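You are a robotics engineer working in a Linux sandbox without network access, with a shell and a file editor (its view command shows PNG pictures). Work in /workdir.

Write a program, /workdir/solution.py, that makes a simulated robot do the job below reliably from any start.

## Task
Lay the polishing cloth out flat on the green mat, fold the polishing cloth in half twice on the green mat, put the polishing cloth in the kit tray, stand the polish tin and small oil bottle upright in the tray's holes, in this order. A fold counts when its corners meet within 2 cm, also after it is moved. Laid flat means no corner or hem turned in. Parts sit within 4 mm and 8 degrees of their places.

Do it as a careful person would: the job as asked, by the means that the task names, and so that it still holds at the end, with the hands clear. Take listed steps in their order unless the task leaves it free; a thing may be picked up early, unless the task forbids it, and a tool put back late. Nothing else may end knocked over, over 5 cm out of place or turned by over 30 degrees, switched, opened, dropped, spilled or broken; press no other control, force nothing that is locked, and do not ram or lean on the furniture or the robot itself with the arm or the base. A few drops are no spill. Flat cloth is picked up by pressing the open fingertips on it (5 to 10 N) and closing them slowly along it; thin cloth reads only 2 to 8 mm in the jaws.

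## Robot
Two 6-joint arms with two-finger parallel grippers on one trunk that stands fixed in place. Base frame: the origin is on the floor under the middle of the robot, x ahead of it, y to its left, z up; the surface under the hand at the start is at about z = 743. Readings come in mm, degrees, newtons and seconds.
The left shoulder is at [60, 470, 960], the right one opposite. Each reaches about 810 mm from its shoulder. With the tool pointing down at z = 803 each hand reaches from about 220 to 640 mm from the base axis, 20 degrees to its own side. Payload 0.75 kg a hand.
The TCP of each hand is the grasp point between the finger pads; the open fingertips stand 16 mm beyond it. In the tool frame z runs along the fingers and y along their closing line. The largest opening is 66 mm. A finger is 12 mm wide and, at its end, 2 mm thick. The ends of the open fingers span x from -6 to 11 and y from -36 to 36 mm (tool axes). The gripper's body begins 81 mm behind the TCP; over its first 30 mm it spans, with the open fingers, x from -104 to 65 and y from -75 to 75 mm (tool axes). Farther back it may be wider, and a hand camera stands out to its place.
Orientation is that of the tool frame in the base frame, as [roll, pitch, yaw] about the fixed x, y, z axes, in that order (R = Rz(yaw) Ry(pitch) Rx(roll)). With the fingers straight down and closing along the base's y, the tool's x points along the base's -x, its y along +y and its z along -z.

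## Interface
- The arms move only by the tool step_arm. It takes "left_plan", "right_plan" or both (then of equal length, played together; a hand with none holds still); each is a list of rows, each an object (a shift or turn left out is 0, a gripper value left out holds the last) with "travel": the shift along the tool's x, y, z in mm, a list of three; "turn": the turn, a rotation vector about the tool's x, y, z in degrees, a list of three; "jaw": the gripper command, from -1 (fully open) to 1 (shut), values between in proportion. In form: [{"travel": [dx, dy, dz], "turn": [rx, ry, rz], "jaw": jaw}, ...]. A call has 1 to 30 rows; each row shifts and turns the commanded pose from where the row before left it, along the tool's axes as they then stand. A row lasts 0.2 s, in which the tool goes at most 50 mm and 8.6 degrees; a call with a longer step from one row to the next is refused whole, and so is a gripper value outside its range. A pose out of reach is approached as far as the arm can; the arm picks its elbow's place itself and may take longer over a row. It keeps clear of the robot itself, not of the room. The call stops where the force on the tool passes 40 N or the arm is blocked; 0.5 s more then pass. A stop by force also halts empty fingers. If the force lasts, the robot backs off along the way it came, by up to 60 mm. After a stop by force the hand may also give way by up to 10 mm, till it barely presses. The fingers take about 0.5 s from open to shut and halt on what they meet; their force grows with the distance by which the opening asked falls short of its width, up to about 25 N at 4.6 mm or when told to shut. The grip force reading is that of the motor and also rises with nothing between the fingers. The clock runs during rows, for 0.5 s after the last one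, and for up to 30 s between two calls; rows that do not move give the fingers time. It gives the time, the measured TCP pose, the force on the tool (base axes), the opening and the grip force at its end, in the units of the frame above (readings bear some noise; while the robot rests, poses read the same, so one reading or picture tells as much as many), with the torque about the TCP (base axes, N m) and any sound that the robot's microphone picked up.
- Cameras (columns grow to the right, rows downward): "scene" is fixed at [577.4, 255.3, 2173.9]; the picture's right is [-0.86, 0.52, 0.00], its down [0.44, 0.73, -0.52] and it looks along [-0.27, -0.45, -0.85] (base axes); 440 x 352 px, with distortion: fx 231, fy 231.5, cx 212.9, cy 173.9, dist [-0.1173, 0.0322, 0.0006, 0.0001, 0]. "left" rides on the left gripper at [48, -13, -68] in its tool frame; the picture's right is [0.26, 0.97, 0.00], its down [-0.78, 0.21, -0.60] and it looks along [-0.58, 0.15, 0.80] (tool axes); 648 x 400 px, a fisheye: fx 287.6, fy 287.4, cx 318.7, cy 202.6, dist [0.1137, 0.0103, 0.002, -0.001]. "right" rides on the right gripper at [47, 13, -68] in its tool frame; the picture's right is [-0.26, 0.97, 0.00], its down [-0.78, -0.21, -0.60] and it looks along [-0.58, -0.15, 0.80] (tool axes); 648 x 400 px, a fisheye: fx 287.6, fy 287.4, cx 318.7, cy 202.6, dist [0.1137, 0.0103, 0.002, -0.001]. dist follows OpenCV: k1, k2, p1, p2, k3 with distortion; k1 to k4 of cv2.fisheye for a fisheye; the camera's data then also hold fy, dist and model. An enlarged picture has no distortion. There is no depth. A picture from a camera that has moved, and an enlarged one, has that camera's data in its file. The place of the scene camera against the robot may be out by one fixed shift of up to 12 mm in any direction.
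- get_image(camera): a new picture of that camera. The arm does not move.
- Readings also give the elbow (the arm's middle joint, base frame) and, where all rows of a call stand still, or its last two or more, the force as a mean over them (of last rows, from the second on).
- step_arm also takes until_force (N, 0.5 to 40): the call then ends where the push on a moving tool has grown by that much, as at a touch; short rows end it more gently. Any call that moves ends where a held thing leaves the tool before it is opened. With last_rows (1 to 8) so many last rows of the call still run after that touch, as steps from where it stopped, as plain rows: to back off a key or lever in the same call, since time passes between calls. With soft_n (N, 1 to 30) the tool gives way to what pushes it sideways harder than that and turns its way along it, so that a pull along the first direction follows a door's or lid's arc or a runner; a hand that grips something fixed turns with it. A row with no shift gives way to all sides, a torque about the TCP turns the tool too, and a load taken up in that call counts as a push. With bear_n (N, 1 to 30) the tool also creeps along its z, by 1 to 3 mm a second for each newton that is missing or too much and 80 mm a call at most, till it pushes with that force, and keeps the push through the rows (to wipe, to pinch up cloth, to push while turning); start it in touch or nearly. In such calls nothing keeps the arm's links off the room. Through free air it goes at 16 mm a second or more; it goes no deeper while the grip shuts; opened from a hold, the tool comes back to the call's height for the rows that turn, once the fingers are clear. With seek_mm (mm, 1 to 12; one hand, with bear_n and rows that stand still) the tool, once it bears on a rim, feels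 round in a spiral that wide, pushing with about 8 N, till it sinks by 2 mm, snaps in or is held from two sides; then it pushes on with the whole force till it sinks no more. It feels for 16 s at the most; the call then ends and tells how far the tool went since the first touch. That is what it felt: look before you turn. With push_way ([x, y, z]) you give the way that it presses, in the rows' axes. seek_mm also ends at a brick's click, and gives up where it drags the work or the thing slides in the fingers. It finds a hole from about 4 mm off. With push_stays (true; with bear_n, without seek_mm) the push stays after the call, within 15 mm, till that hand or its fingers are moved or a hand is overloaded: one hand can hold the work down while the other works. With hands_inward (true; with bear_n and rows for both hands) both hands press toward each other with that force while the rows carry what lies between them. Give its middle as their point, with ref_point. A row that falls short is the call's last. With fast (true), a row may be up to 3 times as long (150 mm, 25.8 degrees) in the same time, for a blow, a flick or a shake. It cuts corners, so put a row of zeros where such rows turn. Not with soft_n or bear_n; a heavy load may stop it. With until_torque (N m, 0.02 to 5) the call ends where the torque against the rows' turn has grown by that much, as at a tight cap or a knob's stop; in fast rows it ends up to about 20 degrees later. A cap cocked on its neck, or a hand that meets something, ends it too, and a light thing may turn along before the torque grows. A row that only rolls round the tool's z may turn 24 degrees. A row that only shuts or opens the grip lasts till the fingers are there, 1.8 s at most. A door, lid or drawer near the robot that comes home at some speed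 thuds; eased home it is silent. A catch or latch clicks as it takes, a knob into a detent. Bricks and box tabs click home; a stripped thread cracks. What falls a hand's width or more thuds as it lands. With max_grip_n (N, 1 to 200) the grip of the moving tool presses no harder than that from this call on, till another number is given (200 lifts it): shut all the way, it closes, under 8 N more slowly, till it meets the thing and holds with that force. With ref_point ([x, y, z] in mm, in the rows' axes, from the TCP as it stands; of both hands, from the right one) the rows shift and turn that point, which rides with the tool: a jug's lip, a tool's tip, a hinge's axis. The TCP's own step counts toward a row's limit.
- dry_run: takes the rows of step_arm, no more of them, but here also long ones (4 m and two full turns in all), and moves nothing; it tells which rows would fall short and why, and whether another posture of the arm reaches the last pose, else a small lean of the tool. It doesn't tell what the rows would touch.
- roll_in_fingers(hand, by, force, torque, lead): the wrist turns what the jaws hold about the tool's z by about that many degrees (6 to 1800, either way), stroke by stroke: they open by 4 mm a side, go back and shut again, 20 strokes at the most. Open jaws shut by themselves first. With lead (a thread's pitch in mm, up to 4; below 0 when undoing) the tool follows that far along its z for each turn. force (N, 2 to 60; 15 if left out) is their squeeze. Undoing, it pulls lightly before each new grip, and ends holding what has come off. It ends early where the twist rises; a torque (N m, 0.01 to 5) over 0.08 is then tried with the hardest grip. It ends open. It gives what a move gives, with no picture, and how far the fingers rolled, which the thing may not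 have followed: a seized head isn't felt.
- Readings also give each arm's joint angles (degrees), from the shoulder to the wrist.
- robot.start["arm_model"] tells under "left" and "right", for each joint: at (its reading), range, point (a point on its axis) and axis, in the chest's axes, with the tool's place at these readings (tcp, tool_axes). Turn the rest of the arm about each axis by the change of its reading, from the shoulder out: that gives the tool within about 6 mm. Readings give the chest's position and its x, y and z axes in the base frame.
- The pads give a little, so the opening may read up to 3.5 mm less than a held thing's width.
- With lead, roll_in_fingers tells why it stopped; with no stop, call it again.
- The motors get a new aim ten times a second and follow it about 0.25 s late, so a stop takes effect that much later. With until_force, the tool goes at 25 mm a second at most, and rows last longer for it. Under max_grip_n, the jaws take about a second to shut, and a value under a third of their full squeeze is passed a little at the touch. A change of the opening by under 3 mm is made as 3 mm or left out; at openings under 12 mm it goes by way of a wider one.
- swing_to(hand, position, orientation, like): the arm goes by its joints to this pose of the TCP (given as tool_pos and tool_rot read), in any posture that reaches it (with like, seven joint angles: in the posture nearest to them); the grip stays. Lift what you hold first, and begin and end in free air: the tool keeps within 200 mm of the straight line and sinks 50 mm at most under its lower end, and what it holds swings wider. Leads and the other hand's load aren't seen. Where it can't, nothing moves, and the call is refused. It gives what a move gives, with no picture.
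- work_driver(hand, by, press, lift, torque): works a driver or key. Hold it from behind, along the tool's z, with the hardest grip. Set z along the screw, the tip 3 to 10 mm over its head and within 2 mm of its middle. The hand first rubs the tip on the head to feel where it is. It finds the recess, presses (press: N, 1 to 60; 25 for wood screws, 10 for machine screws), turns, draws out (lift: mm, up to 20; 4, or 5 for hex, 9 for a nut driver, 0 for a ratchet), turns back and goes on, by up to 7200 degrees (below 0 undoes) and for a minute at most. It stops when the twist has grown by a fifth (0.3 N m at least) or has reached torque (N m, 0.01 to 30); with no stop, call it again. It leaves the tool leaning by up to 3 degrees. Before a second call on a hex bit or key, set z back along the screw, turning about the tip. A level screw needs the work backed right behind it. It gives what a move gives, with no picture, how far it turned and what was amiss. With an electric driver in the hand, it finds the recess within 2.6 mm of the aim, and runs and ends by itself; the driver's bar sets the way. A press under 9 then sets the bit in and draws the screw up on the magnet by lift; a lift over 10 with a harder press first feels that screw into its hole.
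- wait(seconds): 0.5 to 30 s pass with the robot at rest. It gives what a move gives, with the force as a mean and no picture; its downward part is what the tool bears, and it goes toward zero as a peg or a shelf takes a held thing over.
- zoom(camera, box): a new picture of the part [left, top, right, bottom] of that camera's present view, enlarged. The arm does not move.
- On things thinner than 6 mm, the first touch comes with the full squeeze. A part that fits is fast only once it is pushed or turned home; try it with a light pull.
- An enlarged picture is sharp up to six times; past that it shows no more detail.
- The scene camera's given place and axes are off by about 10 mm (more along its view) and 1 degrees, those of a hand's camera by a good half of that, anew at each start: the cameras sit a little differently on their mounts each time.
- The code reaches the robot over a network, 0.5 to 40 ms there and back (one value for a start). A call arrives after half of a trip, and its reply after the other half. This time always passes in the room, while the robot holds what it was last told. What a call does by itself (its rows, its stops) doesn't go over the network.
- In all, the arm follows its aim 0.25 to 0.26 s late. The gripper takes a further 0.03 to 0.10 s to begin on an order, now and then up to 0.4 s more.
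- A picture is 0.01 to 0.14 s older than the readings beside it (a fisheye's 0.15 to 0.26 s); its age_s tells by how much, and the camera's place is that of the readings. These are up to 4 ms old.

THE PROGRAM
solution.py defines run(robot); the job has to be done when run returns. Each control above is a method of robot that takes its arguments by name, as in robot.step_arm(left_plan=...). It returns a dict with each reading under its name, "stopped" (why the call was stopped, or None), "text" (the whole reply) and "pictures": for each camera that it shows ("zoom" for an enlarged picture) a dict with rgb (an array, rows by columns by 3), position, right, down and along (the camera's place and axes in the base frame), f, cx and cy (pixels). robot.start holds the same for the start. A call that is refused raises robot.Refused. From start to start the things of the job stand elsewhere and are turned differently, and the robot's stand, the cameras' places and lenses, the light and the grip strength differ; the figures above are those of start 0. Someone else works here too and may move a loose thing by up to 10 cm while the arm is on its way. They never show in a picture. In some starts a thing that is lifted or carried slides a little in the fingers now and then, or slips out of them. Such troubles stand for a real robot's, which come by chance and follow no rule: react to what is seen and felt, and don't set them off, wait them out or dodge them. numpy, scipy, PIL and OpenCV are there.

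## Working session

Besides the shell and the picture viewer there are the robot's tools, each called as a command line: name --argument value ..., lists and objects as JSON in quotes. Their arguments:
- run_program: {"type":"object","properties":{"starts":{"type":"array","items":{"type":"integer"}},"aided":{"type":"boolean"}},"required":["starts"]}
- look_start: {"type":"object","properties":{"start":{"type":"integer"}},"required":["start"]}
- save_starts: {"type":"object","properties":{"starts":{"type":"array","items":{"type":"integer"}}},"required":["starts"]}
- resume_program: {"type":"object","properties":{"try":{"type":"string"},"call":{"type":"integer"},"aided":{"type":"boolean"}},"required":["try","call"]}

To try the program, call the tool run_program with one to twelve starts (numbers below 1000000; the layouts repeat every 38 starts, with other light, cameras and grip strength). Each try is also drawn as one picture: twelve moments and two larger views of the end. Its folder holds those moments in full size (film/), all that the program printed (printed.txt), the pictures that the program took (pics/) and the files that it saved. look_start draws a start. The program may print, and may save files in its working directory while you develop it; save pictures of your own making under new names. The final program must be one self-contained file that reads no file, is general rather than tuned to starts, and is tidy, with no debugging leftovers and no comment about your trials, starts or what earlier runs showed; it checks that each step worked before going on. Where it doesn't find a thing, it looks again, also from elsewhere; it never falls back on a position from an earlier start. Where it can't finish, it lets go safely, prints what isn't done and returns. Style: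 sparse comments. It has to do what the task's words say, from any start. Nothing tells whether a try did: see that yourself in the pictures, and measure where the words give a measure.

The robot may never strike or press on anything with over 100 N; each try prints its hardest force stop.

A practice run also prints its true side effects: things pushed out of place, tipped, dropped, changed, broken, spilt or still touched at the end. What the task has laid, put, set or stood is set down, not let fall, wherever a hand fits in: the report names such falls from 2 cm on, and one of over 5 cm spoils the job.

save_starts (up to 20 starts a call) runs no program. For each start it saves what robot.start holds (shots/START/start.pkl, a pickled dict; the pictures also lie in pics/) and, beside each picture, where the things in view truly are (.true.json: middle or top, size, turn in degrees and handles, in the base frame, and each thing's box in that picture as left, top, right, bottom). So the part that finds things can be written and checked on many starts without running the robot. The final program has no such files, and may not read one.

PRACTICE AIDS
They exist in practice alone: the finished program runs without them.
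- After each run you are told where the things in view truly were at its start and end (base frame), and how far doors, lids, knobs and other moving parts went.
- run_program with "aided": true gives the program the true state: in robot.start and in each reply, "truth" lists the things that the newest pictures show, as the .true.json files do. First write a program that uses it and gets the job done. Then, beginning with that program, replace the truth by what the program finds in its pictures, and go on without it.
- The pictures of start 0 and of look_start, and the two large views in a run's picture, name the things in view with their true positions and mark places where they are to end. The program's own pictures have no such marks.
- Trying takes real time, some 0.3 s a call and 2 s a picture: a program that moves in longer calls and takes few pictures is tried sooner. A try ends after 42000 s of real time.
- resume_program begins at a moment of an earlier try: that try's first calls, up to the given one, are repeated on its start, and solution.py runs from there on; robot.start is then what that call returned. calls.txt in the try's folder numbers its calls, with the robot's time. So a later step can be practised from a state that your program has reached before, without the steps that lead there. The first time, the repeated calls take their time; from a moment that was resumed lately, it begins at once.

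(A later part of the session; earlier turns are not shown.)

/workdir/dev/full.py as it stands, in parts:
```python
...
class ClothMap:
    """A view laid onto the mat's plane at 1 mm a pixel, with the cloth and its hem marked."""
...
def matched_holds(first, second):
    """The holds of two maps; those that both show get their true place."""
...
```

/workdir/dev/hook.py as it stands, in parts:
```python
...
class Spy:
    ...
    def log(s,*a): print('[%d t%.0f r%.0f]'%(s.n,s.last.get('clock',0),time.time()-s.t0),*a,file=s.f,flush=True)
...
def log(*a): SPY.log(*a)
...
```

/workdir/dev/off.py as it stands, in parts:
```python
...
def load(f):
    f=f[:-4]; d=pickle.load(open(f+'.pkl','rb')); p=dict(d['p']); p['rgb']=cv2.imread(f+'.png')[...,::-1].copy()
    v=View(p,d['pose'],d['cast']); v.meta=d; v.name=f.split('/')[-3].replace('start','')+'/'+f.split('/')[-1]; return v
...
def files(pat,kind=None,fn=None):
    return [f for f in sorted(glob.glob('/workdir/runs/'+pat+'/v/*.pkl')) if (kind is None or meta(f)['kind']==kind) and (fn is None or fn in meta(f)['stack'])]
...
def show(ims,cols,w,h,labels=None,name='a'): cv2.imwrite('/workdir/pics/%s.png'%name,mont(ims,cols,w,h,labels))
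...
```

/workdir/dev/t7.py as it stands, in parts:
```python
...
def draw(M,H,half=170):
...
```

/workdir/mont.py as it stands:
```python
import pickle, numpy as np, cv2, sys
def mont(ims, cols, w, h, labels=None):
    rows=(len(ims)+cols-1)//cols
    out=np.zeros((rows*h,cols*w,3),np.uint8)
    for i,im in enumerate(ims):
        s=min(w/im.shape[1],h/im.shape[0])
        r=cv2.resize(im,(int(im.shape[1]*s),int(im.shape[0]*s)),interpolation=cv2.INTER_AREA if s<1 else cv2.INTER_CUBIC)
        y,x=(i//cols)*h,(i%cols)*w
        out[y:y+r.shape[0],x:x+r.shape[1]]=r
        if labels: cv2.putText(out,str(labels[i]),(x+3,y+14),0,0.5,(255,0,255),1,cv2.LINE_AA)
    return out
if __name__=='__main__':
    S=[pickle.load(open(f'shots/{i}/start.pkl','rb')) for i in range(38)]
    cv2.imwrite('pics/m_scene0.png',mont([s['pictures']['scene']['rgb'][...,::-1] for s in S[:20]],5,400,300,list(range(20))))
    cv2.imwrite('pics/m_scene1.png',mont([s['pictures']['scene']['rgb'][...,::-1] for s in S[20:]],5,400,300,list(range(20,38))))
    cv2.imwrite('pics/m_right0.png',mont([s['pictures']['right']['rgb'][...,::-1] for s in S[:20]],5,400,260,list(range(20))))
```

```bash
cd /workdir; for s in 0 1 2 3 5 7 9 18 25 26; do echo "$s: pinchT $(grep -c 'pinch (True' runs/013_start$s/log.txt) pinchF $(grep -c 'pinch (False' runs/013_start$s/log.txt) stops $(grep -c STOP runs/013_start$s/log.txt) drapeT $(grep -c 'drape (True' runs/013_start$s/log.txt) drapeF $(grep -c 'drape (False' runs/013_start$s/log.txt)"; done; for s in 3 0; do echo == $s; grep -v -e CHECK -e snap -e '^ ' runs/013_start$s/log.txt | sed 's/the commanded.*//' | cut -c1-170 | head -32; done
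```

```text
0: pinchT 31 pinchF 0 stops 0 drapeT 22 drapeF 0
1: pinchT 6 pinchF 1 stops 1 drapeT 4 drapeF 0
2: pinchT 24 pinchF 3 stops 2 drapeT 17 drapeF 0
3: pinchT 1 pinchF 0 stops 0 drapeT 0 drapeF 0
5: pinchT 12 pinchF 1 stops 1 drapeT 7 drapeF 0
7: pinchT 7 pinchF 0 stops 2 drapeT 4 drapeF 2
9: pinchT 26 pinchF 2 stops 0 drapeT 19 drapeF 0
18: pinchT 6 pinchF 3 stops 2 drapeT 4 drapeF 0
25: pinchT 2 pinchF 3 stops 1 drapeT 1 drapeF 0
26: pinchT 19 pinchF 2 stops 0 drapeT 11 drapeF 0
== 3
[34 t38 r37] patch NOTFLAT [ 68.9 252.   58.  255.5] [121.2  75.6 119.1 111.8] 148.22617852457776 443 997 [-36.8 -19.3] [[-126, 58, 1], [-55, -16, 1], [45, -121, 1], [-12
[40 t55 r102] pinch (True, [0.7, 66.0], [('left', [-113, -5, 0], -53, 0)])
[40 t55 r102] take ('left', '[-123    1    2] in-31 tip1 c0.41 p0.93 s0')
[43 t62 r135] Traceback (most recent call last):
devmod.Failure: a move was out of reach or in the way of something

== 0
[34 t40 r38] patch NOTFLAT [ 84.  235.7  65.1 232.3] [127.4 107.3 118.4  58.1] 159.93748778819804 409 1183 [ 56.5 -13.7] [[-6, 93, 8], [31, -16, 1], [118, -86, 4], [-21, 
[40 t52 r65] pinch (True, [66.0, 2.4], [('right', [109, -94, 2], 33, 18)])
[40 t52 r65] take ('right', '[116 -84   5] in-127 tip1 c0.93 p0.90 s1')
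[56 t84 r226] pinch (True, [2.0, 2.4], [('left', [-72, 73, 0], -49, 0)])
[56 t84 r226] take ('left', '[-78  77   2] in-30 tip0 c0.00 p1.00 s1')
[59 t93 r286] drape (True, 416, 408, [2.0, 2.6])
[74 t120 r440] pinch (True, [2.6, 2.4], [('left', [-123, 68, 0], -52, 0)])
[74 t120 r440] take ('left', '[-125   80    9] in-83 tip1 c0.95 p0.88 s1')
[78 t135 r507] drape (True, 334, 334, [2.6, 2.4])
[87 t145 r524] patch NOTFLAT [113.5 270.6 125.2 335.7] [ 68.3 173.  160.7  16.5] 196.82987578109172 456 0 [-130.1   25.6] [[-195, 192, 12], [59, 6, 1], [-194, -153, 23], 
[93 t162 r563] pinch (True, [65.6, 2.4], [('right', [46, 7, 2], 42, 24)])
[93 t162 r563] take ('right', '[58  7  2] in177 tip1 c0.91 p1.00 s1')
[109 t193 r673] pinch (True, [1.5, 2.2], [('left', [-25, 74, 0], -45, 0)])
[109 t193 r673] take ('left', '[-23  77   2] in-128 tip0 c0.00 p1.00 s1')
[112 t202 r705] drape (True, 416, 409, [1.5, 2.2])
[127 t226 r809] pinch (True, [1.8, 2.2], [('left', [-94, -49, 2], -56, 18)])
[127 t226 r809] take ('left', '[-86 -45   2] in-152 tip1 c0.88 p0.81 s0')
[130 t238 r860] drape (True, 334, 297, [1.8, 2.2])
[139 t246 r877] patch NOTFLAT [278.8 320.6 292.  329.5] [ 88.5 111.3  99.   77.3] 310.0048386719149 344 1604 [-55.6  15.7] [[-189, 163, 30], [-170, -131, 2], [77, -144, 1
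[144 t257 r909] pinch (True, [1.8, 1.5], [('left', [80, 161, 1], -91, 11), ('right', [70, -134, 0], 76, 6)])
[147 t268 r952] drape (True, 334, 312, [1.8, 1.5])
[156 t276 r968] patch NOTFLAT [291.4 325.7 287.3 331.1] [ 89.7 121.5  93.7  74.8] 313.59209173702067 376 0 [-64.2  19.3] [[65, 172, 1], [61, -133, 6], [-220, -139, 6], [-
[162 t289 r991] pinch (True, [66.0, 2.2], [('right', [-209, -131, 0], 54, 0)])
[162 t289 r991] take ('right', '[-217 -141    2] in52 tip1 c0.97 p1.00 s0')
[178 t322 r1123] pinch (True, [1.5, 2.2], [('left', [-70, 41, 0], -50, 0)])
[178 t322 r1123] take ('left', '[-71  48   2] in-81 tip0 c0.00 p0.95 s1')
[181 t331 r1157] drape (True, 383, 380, [1.5, 2.2])
[191 t344 r1199] take (None, None)
[207 t385 r1351] pinch (True, [2.2, 2.0], [('left', [-19, 68, 0], -45, 0)])
[207 t385 r1351] take ('left', '[-17  70   2] in-134 tip0 c0.00 p0.70 s1')
[210 t393 r1380] drape (True, 410, 410, [2.2, 2.0])
[220 t407 r1418] take (None, None)
```

```bash
cd /workdir/dev && cat > t18.py <<'E'
from t7 import *
import re
# t18.py run starts.. : every patch survey
ims=[];L=[]
for s in sys.argv[2:]:
    d='%s_start%s'%(sys.argv[1],s); F=files(d,'zoom')
    for l in open('/workdir/runs/'+d+'/log.txt'):
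        m=re.match(r'\[(\d+) .*patch (\w+)',l)
        if m:
            V=[load(f) for f in [f for f in F if int(os.path.basename(f)[:4])<=int(m[1])][-2:]]; M=[ClothMap(v,np.zeros(2)) for v in V]; H=matched_holds(*M)
            ims.append(draw(M[0],H,260)); L.append(s+' '+m[1]+' '+m[2])
n=int(np.ceil(len(ims)**.5)); show(ims,n,min(1800//n,500),min(1800//n,500),L)
E
python3 t18.py 013 0 9 5 18 25
```

```text
(no output)
```

View /workdir/pics/a.png

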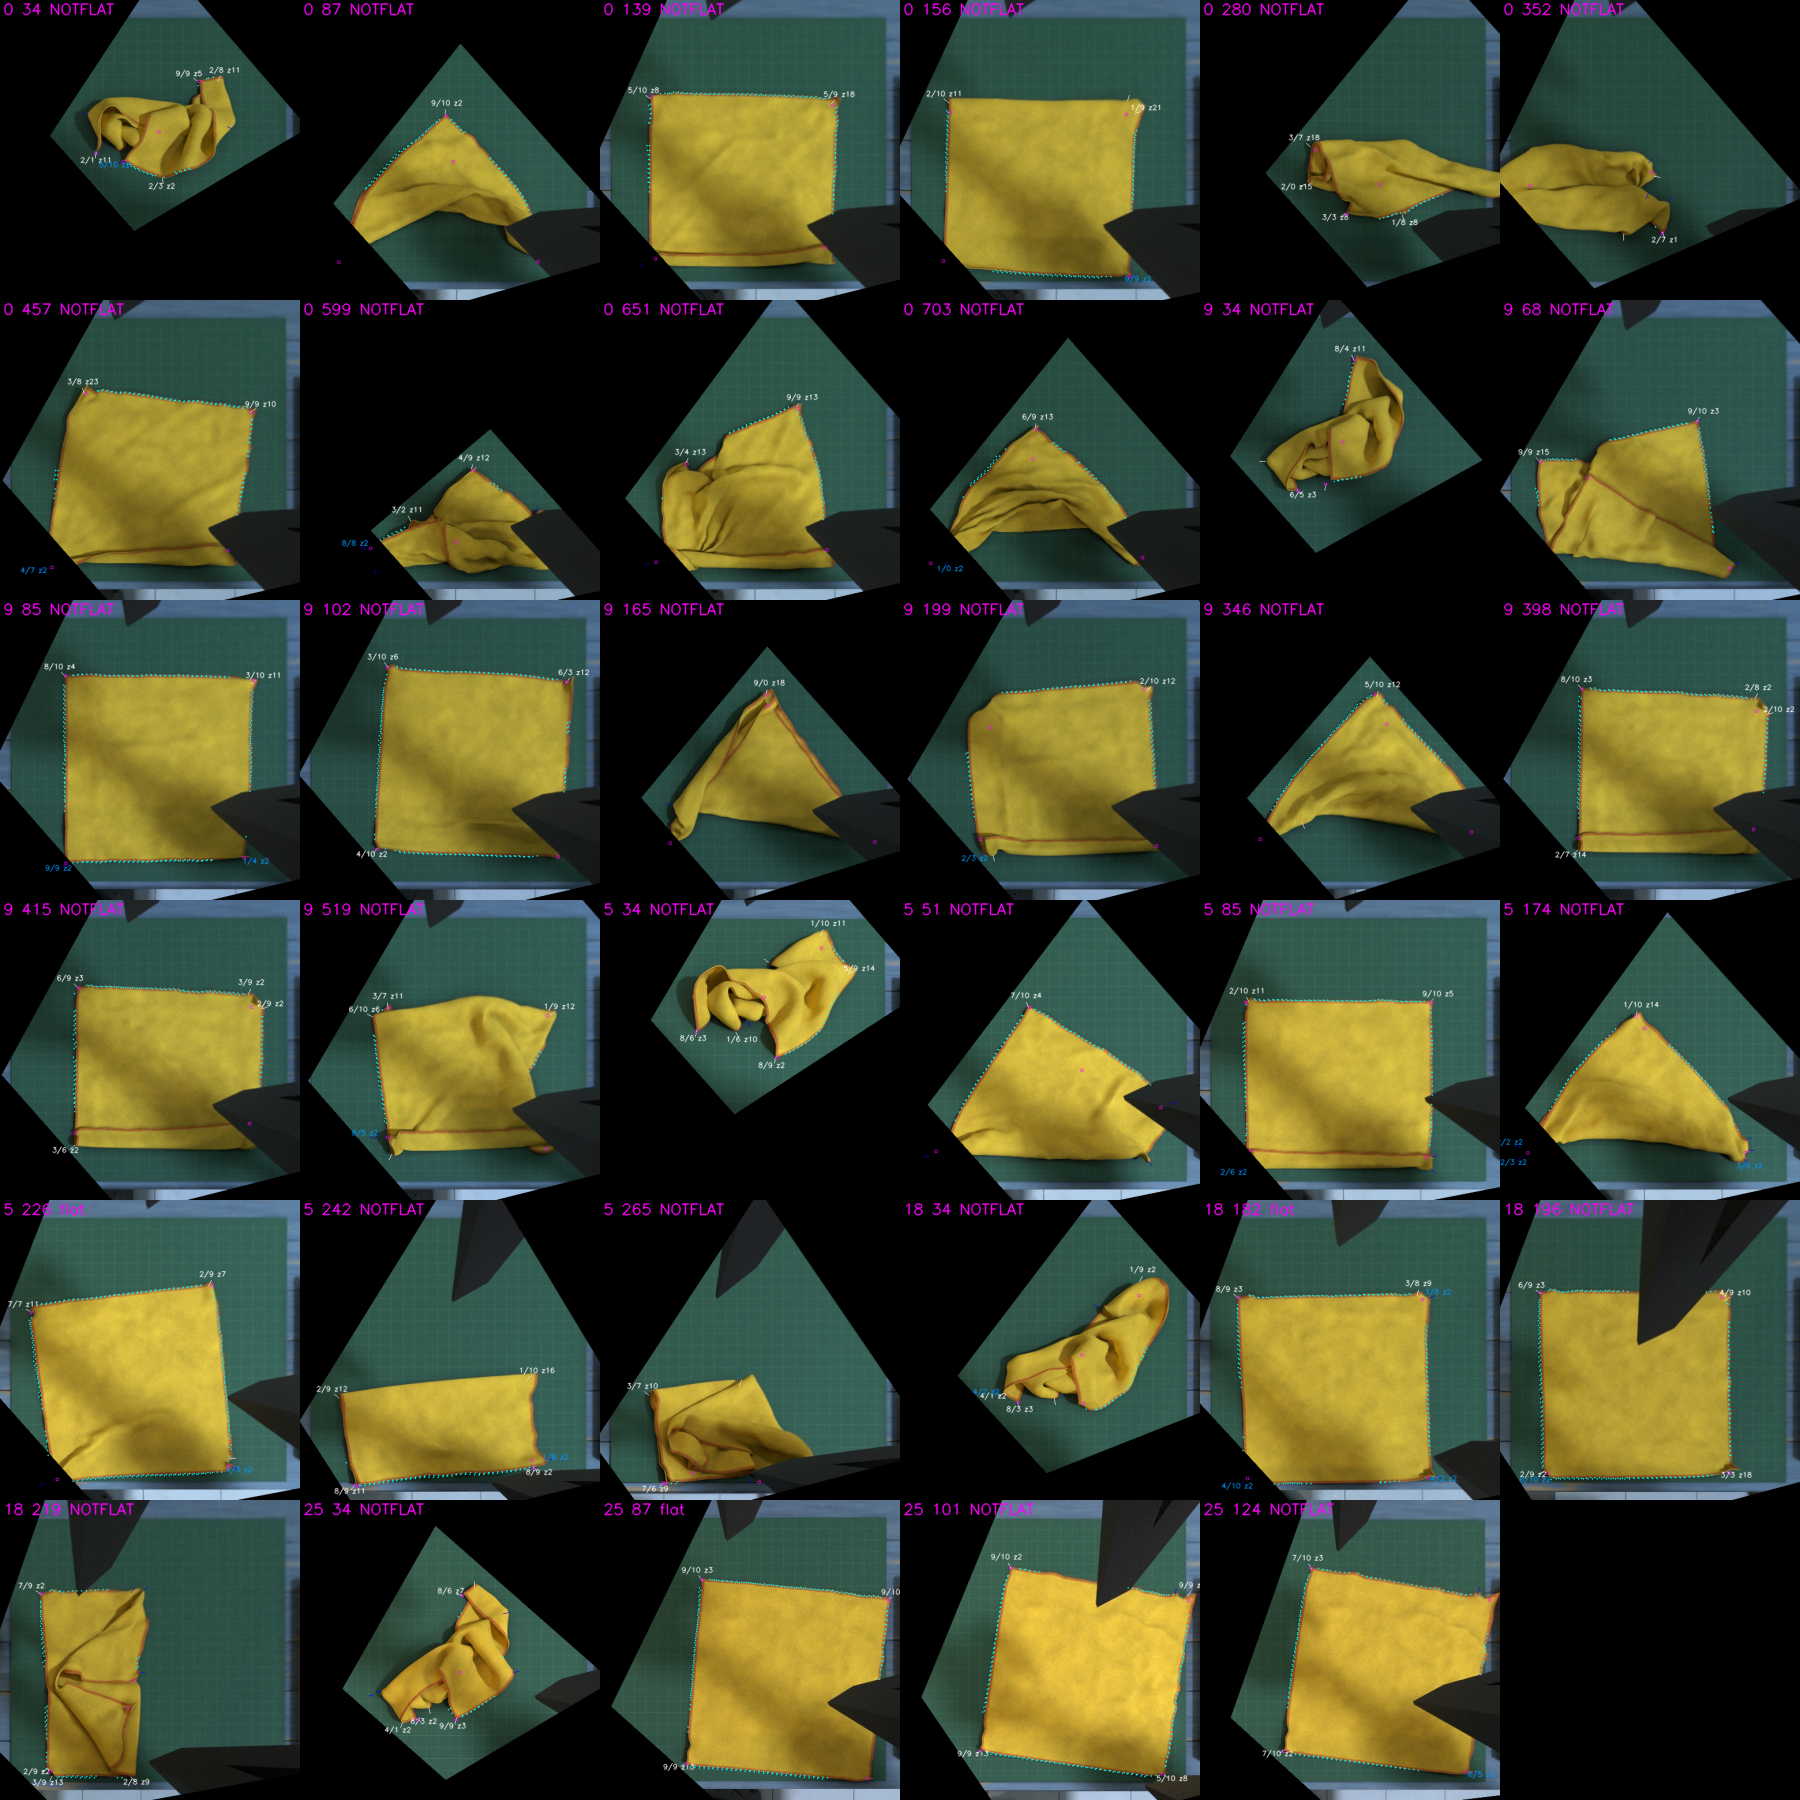

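```bash
cd /workdir && ls && ls src dev runs | head -150 && wc -l src/*.py dev/hook.py dev/off.py
```

```text
__pycache__
build.sh
dev
exp.sh
mont.py
pics
runs
shots
solution.py
src
start0
summ.py
dev:
__pycache__
cal.pkl
cam0.py
col.py
e1.py
e2.py
e3.py
e4.py
e5.py
e6.py
ed.py
full.py
hook.py
k0.py
m.py
off.py
ov.py
t1.py
t10.py
t11.py
t12.py
t13.py
t14.py
t15.py
t16.py
t17.py
t18.py
t2.py
t3.py
t4.py
t5.py
t6.py
t7.py
t8.py
t9.py
v0.py

runs:
003_start1
004_start0
005_start0
005_start2
005_start7
005_start9
006_start0
006_start11
006_start9
007_start0
007_start11
007_start14
007_start16
007_start7
007_start9
008_start0
008_start1
008_start11
008_start18
008_start2
008_start25
008_start26
008_start3
008_start4
008_start5
008_start7
008_start9
009_start0
009_start1
009_start18
009_start25
009_start26
009_start3
009_start4
009_start5
009_start7
010_start4
011_start4
012_start4
013_start0
013_start1
013_start18
013_start2
013_start25
013_start26
013_start3
013_start5
013_start7
013_start9

src:
a_geometry.py
b_arm.py
c_view.py
d_rig.py
e_clothsight.py
f_cloth.py
  115 src/a_geometry.py
  189 src/b_arm.py
  168 src/c_view.py
  229 src/d_rig.py
  143 src/e_clothsight.py
  327 src/f_cloth.py
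  105 dev/hook.py
   40 dev/off.py
 1316 total
```

```bash
cd /workdir && cat src/a_geometry.py src/b_arm.py src/c_view.py
```

```text
"""Spread, fold and pack a polishing cloth, then stand the tin and the bottle in the tray.

Places are given in the mat's frame: origin in the middle of its top, x away from the
robot, y to the robot's left, z up, in mm. Hand poses are those of the fingertips.
"""
import copy
import itertools

import cv2
import numpy as np
from scipy import ndimage
from scipy.optimize import least_squares
from scipy.spatial import cKDTree
from scipy.spatial.transform import Rotation

HANDS = ("left", "right")
SIDE = {"left": 1, "right": -1}
OTHER = {"left": "right", "right": "left"}
UP = np.array([0.0, 0.0, 1.0])

TIP = 16.0
FULL_GAP = 66.0
MAT_HEIGHT = 743.0
MAT_HALF = np.array([228.0, 238.0])
GRID_PITCH = 20.0
GRID_ORIGIN = np.array([10.0, 0.0])
CLOTH = 326.0


class Failure(Exception):
    """A step that could not be done."""


# ---------------------------------------------------------------- geometry

def unit(v):
    v = np.asarray(v, float)
    return v / (np.linalg.norm(v, axis=-1, keepdims=True) + 1e-12)


def norm(v):
    return np.linalg.norm(v, axis=-1)


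def perp(v):
    return np.stack([-v[..., 1], v[..., 0]], -1)


def heading(degrees):
    a = np.radians(degrees)
    return np.stack([np.cos(a), np.sin(a)], -1)


def bearing(v):
    return np.degrees(np.arctan2(v[..., 1], v[..., 0]))


def wrap(degrees):
    return (degrees + 180.0) % 360.0 - 180.0


def at(xy, z):
    return np.array([xy[0], xy[1], z], float)


def turn_about(axis, degrees):
    """Rotation matrices about a coordinate axis, for any shape of angles."""
    a = np.radians(degrees)
    i, j = (axis + 1) % 3, (axis + 2) % 3
    R = np.zeros(np.shape(a) + (3, 3))
    R[..., axis, axis] = 1
    R[..., i, i] = R[..., j, j] = np.cos(a)
    R[..., j, i] = np.sin(a)
    R[..., i, j] = -np.sin(a)
    return R


def rot_y(degrees):
    return turn_about(1, degrees)


def rot_z(degrees):
    return turn_about(2, degrees)


def rot_vec(degrees):
    return Rotation.from_rotvec(degrees, degrees=True).as_matrix()


def vec_rot(R):
    return Rotation.from_matrix(R).as_rotvec(degrees=True)


def frame(p, R=np.eye(3)):
    T = np.zeros(np.shape(R)[:-2] + (4, 4))
    T[..., :3, :3], T[..., :3, 3], T[..., 3, 3] = R, p, 1
    return T


def shifted(T, by):
    return frame(T[..., :3, 3] + by, T[..., :3, :3])


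def apply(T, points):
    return np.asarray(points, float) @ T[:3, :3].T + T[:3, 3]


def between(A, B, t):
    R = A[:3, :3] @ rot_vec(t * vec_rot(A[:3, :3].T @ B[:3, :3]))
    return frame(A[:3, 3] + t * (B[:3, 3] - A[:3, 3]), R)


def hand_pose(p, yaw, tilt=0.0):
    """Fingertips at p, level with each other, pointing down and by tilt toward yaw."""
    return frame(p, rot_z(yaw) @ rot_y(180.0 - np.asarray(tilt, float)))
# ---------------------------------------------------------------- arms

class Arm:
    """Kinematics of one arm, as read and as calibrated against the mat."""

    # joint offsets, camera mount shift and turn, sag of shoulder and elbow
    PRIOR = np.array([1.2, 1, 1, 3, 2, 3, 6, 6, 10, 0.5, 0.5, 0.5, 0.3, 0.3])
    # balls (x, y, z from the fingertips, radius) that cover the hand; the first two are the fingers
    BALLS = np.array([[0, 16, -24, 22], [0, -16, -24, 22], [0, 25, -68, 34], [0, -25, -68, 34],
                      [0, 42, -116, 42], [0, -42, -116, 42], [0, 0, -166, 48], [0, 0, -216, 48],
                      [-76, 0, -108, 40], [40, 0, -98, 28]], float)
    RADII = np.r_[BALLS[:, 3], [45] * 4]

    def __init__(self, hand, start):
        model = start["arm_model"][hand]
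        points = np.array(model["point"])
        upper = points[3] - points[1]
        self.hand = hand
        self.spin = np.sign(model["axis"][0][2])
        self.shoulder = points[1] + np.round(start["chest position"])
        self.links = norm(upper), norm(points[5] - points[3]), norm(model["tcp"] - points[5]) + TIP
        self.crook = np.degrees(np.arccos(upper[2] / norm(upper))) - model["at"][1]
        self.limits = np.delete(model["range"], 2, 0)
        self.base = np.eye(4)
        self.errors = np.zeros(len(self.PRIOR))
        self.read(start)
        self.mount = np.linalg.inv(self.chain(self.joints)) @ camera_frame(start["pictures"][hand])
        self.command = self.joints.copy()
        self.goal = self.joints.copy()
        self.lead = np.zeros(6)

    def read(self, reply):
        key = self.hand + "_"
        if key + "tool_pos" not in reply:
            return
        R = Rotation.from_euler("xyz", reply[key + "tool_rot"], degrees=True).as_matrix()
        self.joints = self.unchain(frame(reply[key + "tool_pos"] + TIP * R[:, 2], R))
        self.force = np.array(reply.get(key + "mean force", reply[key + "wrist_force"]))
        self.gap = reply[key + "finger_gap"]

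    def chain(self, q):
        """Fingertip pose in the base frame for joint angles q."""
        q = np.moveaxis(q, -1, 0)
        swivel = rot_z(self.spin * q[0])
        upper = swivel @ rot_y(q[1] + self.crook)
        fore = swivel @ rot_y(q[1] + q[2])
        tool = fore @ rot_z(self.spin * q[3]) @ rot_y(q[4]) @ rot_z(self.spin * q[5])
        tip = sum(R[..., 2] * length for R, length in zip((upper, fore, tool), self.links))
        return frame(self.shoulder + tip, tool)

    def unchain(self, T):
        """Joint angles for fingertip poses in the base frame; out of reach the arm is straight."""
        a, b, c = self.links
        wrist = T[..., :3, 3] - c * T[..., :3, 2] - self.shoulder
        bend = np.arccos(np.clip((norm(wrist) ** 2 - a * a - b * b) / (2 * a * b), -1, 1))
        lean = np.arctan2(norm(wrist[..., :2]), wrist[..., 2])
        lean = lean - np.arctan2(b * np.sin(bend), a + b * np.cos(bend))
        swivel, lean, bend = bearing(wrist), np.degrees(lean), np.degrees(bend)
        M = np.swapaxes(rot_z(swivel) @ rot_y(lean + bend), -1, -2) @ T[..., :3, :3]
        pitch = np.degrees(np.arccos(np.clip(M[..., 2, 2], -1, 1)))
        roll = np.degrees(np.arctan2(M[..., 2, 1], -M[..., 2, 0]))
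        return np.stack([self.spin * swivel, lean - self.crook, bend + self.crook,
                         self.spin * bearing(M[..., 2]), pitch, self.spin * roll], -1)

    def offsets(self, q):
        fore = np.sin(np.radians(q[..., 1] + q[..., 2]))
        upper = np.sin(np.radians(q[..., 1] + self.crook))
        d = np.zeros(q.shape) + self.errors[:6]
        d[..., 1] += self.errors[12] * (upper + 0.7 * fore - 1.4)
        d[..., 2] += self.errors[13] * (fore - 0.9)
        return d

    def place(self, q):
        """True fingertip pose in the mat's frame for the readings q."""
        return self.base @ self.chain(q + self.offsets(q))

    def solve(self, T):
        q = self.unchain(np.linalg.inv(self.base) @ T)
        return q - self.offsets(q)

    def margin(self, T):
        """Degrees by which poses keep off joint limits and singular postures."""
        q = self.solve(T)
        low = np.maximum(self.limits[:, 0] + 4, [-120, -30, 32, -100, 14, -170])
        high = np.minimum(self.limits[:, 1] - 2, [120, 70, 165, 100, 124, 170])
        return np.minimum(q - low, high - q).min(-1)

    def balls(self, q):
        """Centres of the balls that cover hand and forearm."""
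        T = self.place(q)
        hand = self.BALLS[:, :3] @ np.swapaxes(T[..., :3, :3], -1, -2) + T[..., None, :3, 3]
        forearm = (rot_z(self.spin * q[..., 0]) @ rot_y(q[..., 1] + q[..., 2]))[..., None, :, 2]
        return np.concatenate([hand, hand[..., 7:8, :] - forearm * np.arange(60, 250, 60)[:, None]], -2)

    def reaching(self, points, yaws, least=0.0):
        """Poses along a path, at these yaws, leaning outward no more than the reach needs."""
        points = np.reshape(points, (-1, 3))
        out = self.outward(points)[:, None]
        twist = rot_z(np.reshape(yaws, (-1, 1)) - out) @ rot_y(180.0)
        tilts = np.arange(least, 96.0, 2.0)[None]
        margins = self.margin(frame(points[:, None], rot_z(out) @ rot_y(-tilts) @ twist))
        needed = tilts[0, np.argmax(np.minimum(margins, 4.0), 1)]
        run = np.r_[0, np.cumsum(norm(np.diff(points, axis=0)))]
        eased = (needed - 0.25 * np.abs(run - run[:, None])).max(1)
        return frame(points, (rot_z(out) @ rot_y(-eased[:, None]) @ twist)[:, 0])

    def carrying(self, start, points, turns=0.0, least=0.0):
        """Poses from start through the points, turned about the vertical by so much at each."""
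        way = np.vstack([start[:3, 3], points])
        way = np.c_[way, self.yaw(start) + np.r_[0, np.broadcast_to(turns, len(way) - 1)]]
        marks = np.union1d(np.linspace(0, len(way) - 1, 25).round(6), np.arange(len(way)))
        dense = np.stack([np.interp(marks, np.arange(len(way)), column) for column in way.T], 1)
        poses = self.reaching(dense[:, :3], dense[:, 3], least)
        lean = vec_rot(poses[0, :3, :3].T @ start[:3, :3])
        run = np.r_[0, np.cumsum(norm(np.diff(dense[:, :3], axis=0)))]
        poses[:, :3, :3] = poses[:, :3, :3] @ rot_vec(lean * np.clip(1 - run / 150, 0, 1)[:, None])
        return poses[1:]

    def yaw(self, T):
        """The turn of a pose about the vertical, with its lean taken out."""
        R = T[:3, :3] @ rot_y(180.0)
        yaw = np.degrees(np.arctan2(R[1, 0] - R[0, 1], R[0, 0] + R[1, 1]))
        out = self.outward(T[:3, 3])
        return out + wrap(yaw - out)

    @property
    def home(self):
        p = at(self.root + [290, -SIDE[self.hand] * 90], 250)
        return hand_pose(p, self.outward(p))

    @property
    def eye(self):
        return self.mount @ frame(self.errors[6:9], rot_vec(self.errors[9:12]))

    @property
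    def pose(self):
        return self.place(self.joints)

    @property
    def target(self):
        return self.place(self.goal)

    @property
    def root(self):
        return apply(self.base, self.shoulder)[:2]

    def outward(self, p):
        return bearing(np.asarray(p)[..., :2] - self.root)


class Calibration:
    """Fits the robot's stand, joint offsets and camera mounts to views of the mat."""

    STAND = np.array([-450.0, -30.0, -MAT_HEIGHT, 0.0])
    STAND_PRIOR = np.array([300.0, 300.0, 1.0, 1.0])
    FLOOR = np.diag(np.square([0.6] * 3 + [0.15] * 3))

    def __init__(self, arms):
        self.arms = arms
        self.shots = {hand: [] for hand in HANDS}
        self.state = np.zeros(4 + 2 * len(Arm.PRIOR))
        self.assign(self.state)

    def assign(self, state):
        stand = self.STAND + self.STAND_PRIOR * state[:4]
        for hand, errors in zip(HANDS, state[4:].reshape(2, -1)):
            self.arms[hand].base = frame(stand[:3], rot_z(stand[3]))
            self.arms[hand].errors = Arm.PRIOR * errors

    def add(self, hand, camera, covariance):
        weight = np.linalg.cholesky(np.linalg.inv(covariance + self.FLOOR)).T
        self.shots[hand].append((self.arms[hand].joints, camera, weight))

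    def fit(self):
        shots = {hand: [np.array(column) for column in zip(*rows)]
                 for hand, rows in self.shots.items() if rows}

        def residuals(state):
            self.assign(state)
            out = [state]
            for hand, (joints, cameras, weights) in shots.items():
                model = self.arms[hand].place(joints) @ self.arms[hand].eye
                turn = vec_rot(model[:, :3, :3] @ np.swapaxes(cameras[:, :3, :3], 1, 2))
                miss = np.einsum("nij,nj->ni", weights, np.c_[(model - cameras)[:, :3, 3], turn])
                out.append((miss / (1 + (norm(miss)[:, None] / 6) ** 2) ** 0.25).ravel())
            return np.concatenate(out)

        self.state = least_squares(residuals, self.state, method="lm", ftol=1e-3).x
        self.assign(self.state)
# ---------------------------------------------------------------- pictures

MAT_CHROMA = np.array([0.52, 0.29])


def camera_frame(picture):
    u, _, v = np.linalg.svd(np.array([picture[k] for k in ("right", "down", "along")], float).T)
    return frame(picture["position"], u @ v)


def disc(radius):
    size = 2 * int(round(radius)) + 1
    return cv2.getStructuringElement(cv2.MORPH_ELLIPSE, (size, size))


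def shrink(mask, radius):
    return cv2.erode(mask.astype(np.uint8), disc(radius)) > 0


def grow(mask, radius):
    return cv2.dilate(mask.astype(np.uint8), disc(radius)) > 0


def blur(image, sigma):
    return cv2.GaussianBlur(image.astype(np.float32), (0, 0), sigma)


class Lens:
    def __init__(self, picture):
        self.size = np.array(picture["rgb"].shape[1::-1])
        self.focal = np.array([picture["f"], picture.get("fy", picture["f"])])
        self.centre = np.array([picture["cx"], picture["cy"]])
        self.angles = np.linspace(0, 1.45, 3000)
        k = picture.get("dist", np.zeros(5))
        if picture.get("model") == "fisheye":
            self.radii = self.angles * np.polyval([*k[3::-1], 1], self.angles ** 2)
        else:
            r = np.tan(self.angles)
            self.radii = np.maximum.accumulate(r * np.polyval([k[4], k[1], k[0], 1], r * r))

    def pixels(self, points):
        angle = np.arctan2(norm(points[..., :2]), points[..., 2])
        radius = np.interp(angle, self.angles, self.radii)
        return unit(points[..., :2]) * radius[..., None] * self.focal + self.centre

    def rays(self, pixels):
        flat = (np.asarray(pixels, float) - self.centre) / self.focal
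        angle = np.interp(norm(flat), self.radii, self.angles)[..., None]
        return np.concatenate([unit(flat) * np.sin(angle), np.cos(angle)], -1)


class View:
    """A picture with its camera's pose and its colours as logs of green over red and blue."""

    def __init__(self, picture, pose, cast=None):
        self.rgb = np.asarray(picture["rgb"])
        self.lens = Lens(picture)
        self.pose = pose
        logs = np.log(blur(self.rgb, 0.9) + 3)
        self.light = logs[..., 1]
        chroma = self.light[..., None] - logs[..., ::2]
        sample = chroma[::3, ::3][self.light[::3, ::3] > 3.6] - MAT_CHROMA
        if cast is None:
            green = sample[(np.abs(sample.sum(1)) < 0.24) & (np.abs(sample[:, 0] - sample[:, 1]) < 0.8)]
            cast = np.median(green, 0) if len(green) > 300 else np.zeros(2)
        self.cast = cast
        for radius in (0.12, 0.08):
            near = sample[norm(sample - self.cast) < radius]
            if len(near) > 1000:
                self.cast = np.median(near, 0)
        chroma = chroma - self.cast.astype(np.float32)
        self.over_red, self.over_blue = chroma[..., 0], chroma[..., 1]
        self.mat = (norm(chroma - MAT_CHROMA) < 0.17) & (self.light > 3.3)

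    def project(self, points):
        return self.lens.pixels(apply(np.linalg.inv(self.pose), points))

    def ground(self, pixels, z=0.0):
        """Where the pixels' rays meet the level z."""
        d = self.lens.rays(pixels) @ self.pose[:3, :3].T
        return self.pose[:3, 3] + d * ((z - self.pose[2, 3]) / np.minimum(d[..., 2], -1e-3))[..., None]


def grid_points(view):
    """Points on the mat's printed lines: pixels, normals and weights."""
    grey = blur(np.log(view.rgb.sum(2, dtype=np.float32) + 10), 1.5)
    gy, gx = np.gradient(grey)
    gxy, gxx = np.gradient(gx)
    gyy = np.gradient(gy, axis=0)
    spread = np.hypot(gxx - gyy, 2 * gxy)
    curve = (spread - gxx - gyy) / 2
    strength = np.minimum(curve, spread)
    normal = heading(np.degrees(np.arctan2(-2 * gxy, gyy - gxx)) / 2)
    offset = (gx * normal[..., 0] + gy * normal[..., 1]) / np.maximum(curve, 1e-6)
    keep = shrink(grow(view.mat, 1), 5) & (np.abs(offset) < 0.6) & (strength > 0)
    keep[:3] = keep[-3:] = keep[:, :3] = keep[:, -3:] = False
    if keep.sum() < 300:
        return None
    keep &= strength > np.percentile(strength[keep], 55)
    pixels = np.argwhere(keep)[:, ::-1] + normal[keep] * offset[keep][:, None]
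    return pixels, normal[keep], np.minimum(strength[keep] / np.percentile(strength[keep], 70), 1) ** 2


def fit_grid(view, shift_sigma, turn_sigma):
    """Camera pose and covariance that put the printed lines on the grid, up to whole cells."""
    found = grid_points(view)
    if found is None:
        return None
    pixels, normals, weights = found
    points = view.ground(pixels)
    along = np.abs(unit(view.ground(pixels + perp(normals)) - points))
    across = np.eye(3)[(along[:, 0] > along[:, 1]).astype(int)]
    scale = np.abs(((view.ground(pixels + normals) - points) * across).sum(1))
    keep = ((along * across).sum(1) < 0.35) & (scale < 3)
    if keep.sum() < 250:
        return None
    pixels, weights, across, scale, points = (a[keep] for a in (pixels, weights, across, scale, points))
    rays = view.lens.rays(pixels)

    def off_line(p):
        d = ((p[:, :2] - GRID_ORIGIN) * across[:, :2]).sum(1)
        return (d + GRID_PITCH / 2) % GRID_PITCH - GRID_PITCH / 2

    seeds = points[::max(1, len(points) // 150), :2]
    distances = norm(seeds[:, None] - points[None, :, :2])
    window = np.exp(-0.5 * (distances / 28) ** 2) * weights
    phases = window @ (np.exp(2j * np.pi * off_line(points) / GRID_PITCH)[:, None] * across[:, :2])
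    best = np.argmax(np.abs(phases).min(1) / np.sqrt(window.sum(1) + 10))
    pose = shifted(view.pose, at(-np.angle(phases[best]) / (2 * np.pi) * GRID_PITCH, 0))
    prior = np.diag([shift_sigma ** -2.0] * 3 + [turn_sigma ** -2.0] * 3)
    total = np.zeros(6)
    for radius, cut in zip((35, 35, 50, 50, 70, 70, 100, 100, 140, 190, 250, 350, 700, 700, 700),
                           (5, 4, 4, 3, 3, 3, 3, 2, 2, 2, 2, 2, 1, 0.5, 0.5)):
        d = rays @ pose[:3, :3].T
        reach = d * (-pose[2, 3] / np.minimum(d[:, 2:], -1e-3))
        miss = off_line(pose[:3, 3] + reach)
        slope = across - UP * ((reach * across).sum(1) / reach[:, 2])[:, None]
        J = np.c_[slope, np.radians(np.cross(reach, slope))]
        w = np.clip(1 - (miss / (cut + 1.2 * scale)) ** 2, 0, 1) ** 2
        w *= 0.3 * weights * (distances[best] < radius) / (scale ** 2 + 0.1)
        information = J.T @ (J * w[:, None]) + prior
        step = -np.linalg.solve(information, J.T @ (w * miss) + prior @ total)
        total += step
        pose = frame(pose[:3, 3] + step[:3], rot_vec(step[3:]) @ pose[:3, :3])
    agree = (weights * np.cos(2 * np.pi * miss / GRID_PITCH)) @ across[:, :2]
    if (agree / (weights @ across[:, :2] + 10)).min() < 0.5:
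        return None
    return pose, np.linalg.inv(information)


def fit_cells(view, pose, span):
    """Whole-cell shifts of the camera that fit the mat's edges about equally well."""
    v, u = np.mgrid[2:view.rgb.shape[0]:3, 2:view.rgb.shape[1]:3]
    d = view.lens.rays(np.stack([u, v], -1)) @ pose[:3, :3].T
    points = pose[:2, 3] - d[..., :2] * pose[2, 3] / np.minimum(d[..., 2:], -1e-3)
    near = np.abs(points).max(-1) < 400 + span
    bench = (view.over_blue < -0.02) & (view.over_red > 0.08) & (view.light > 4)
    on, off = (points[shrink(mask, 2)[v, u] & near] for mask in (view.mat, bench))
    shifts = GRID_PITCH * np.arange(-(span // GRID_PITCH), span // GRID_PITCH + 1)

    def inside(p, slack):
        x, y = (np.abs(p[:, a] + shifts[:, None]) < MAT_HALF[a] + slack for a in (0, 1))
        return x.astype(np.float32) @ y.astype(np.float32).T

    wrong = len(on) - inside(on, 3) + inside(off, -3)
    if wrong.min() > 0.03 * len(on):
        return np.zeros((0, 2))
    return shifts[np.argwhere(wrong < wrong.min() + 8)]
```

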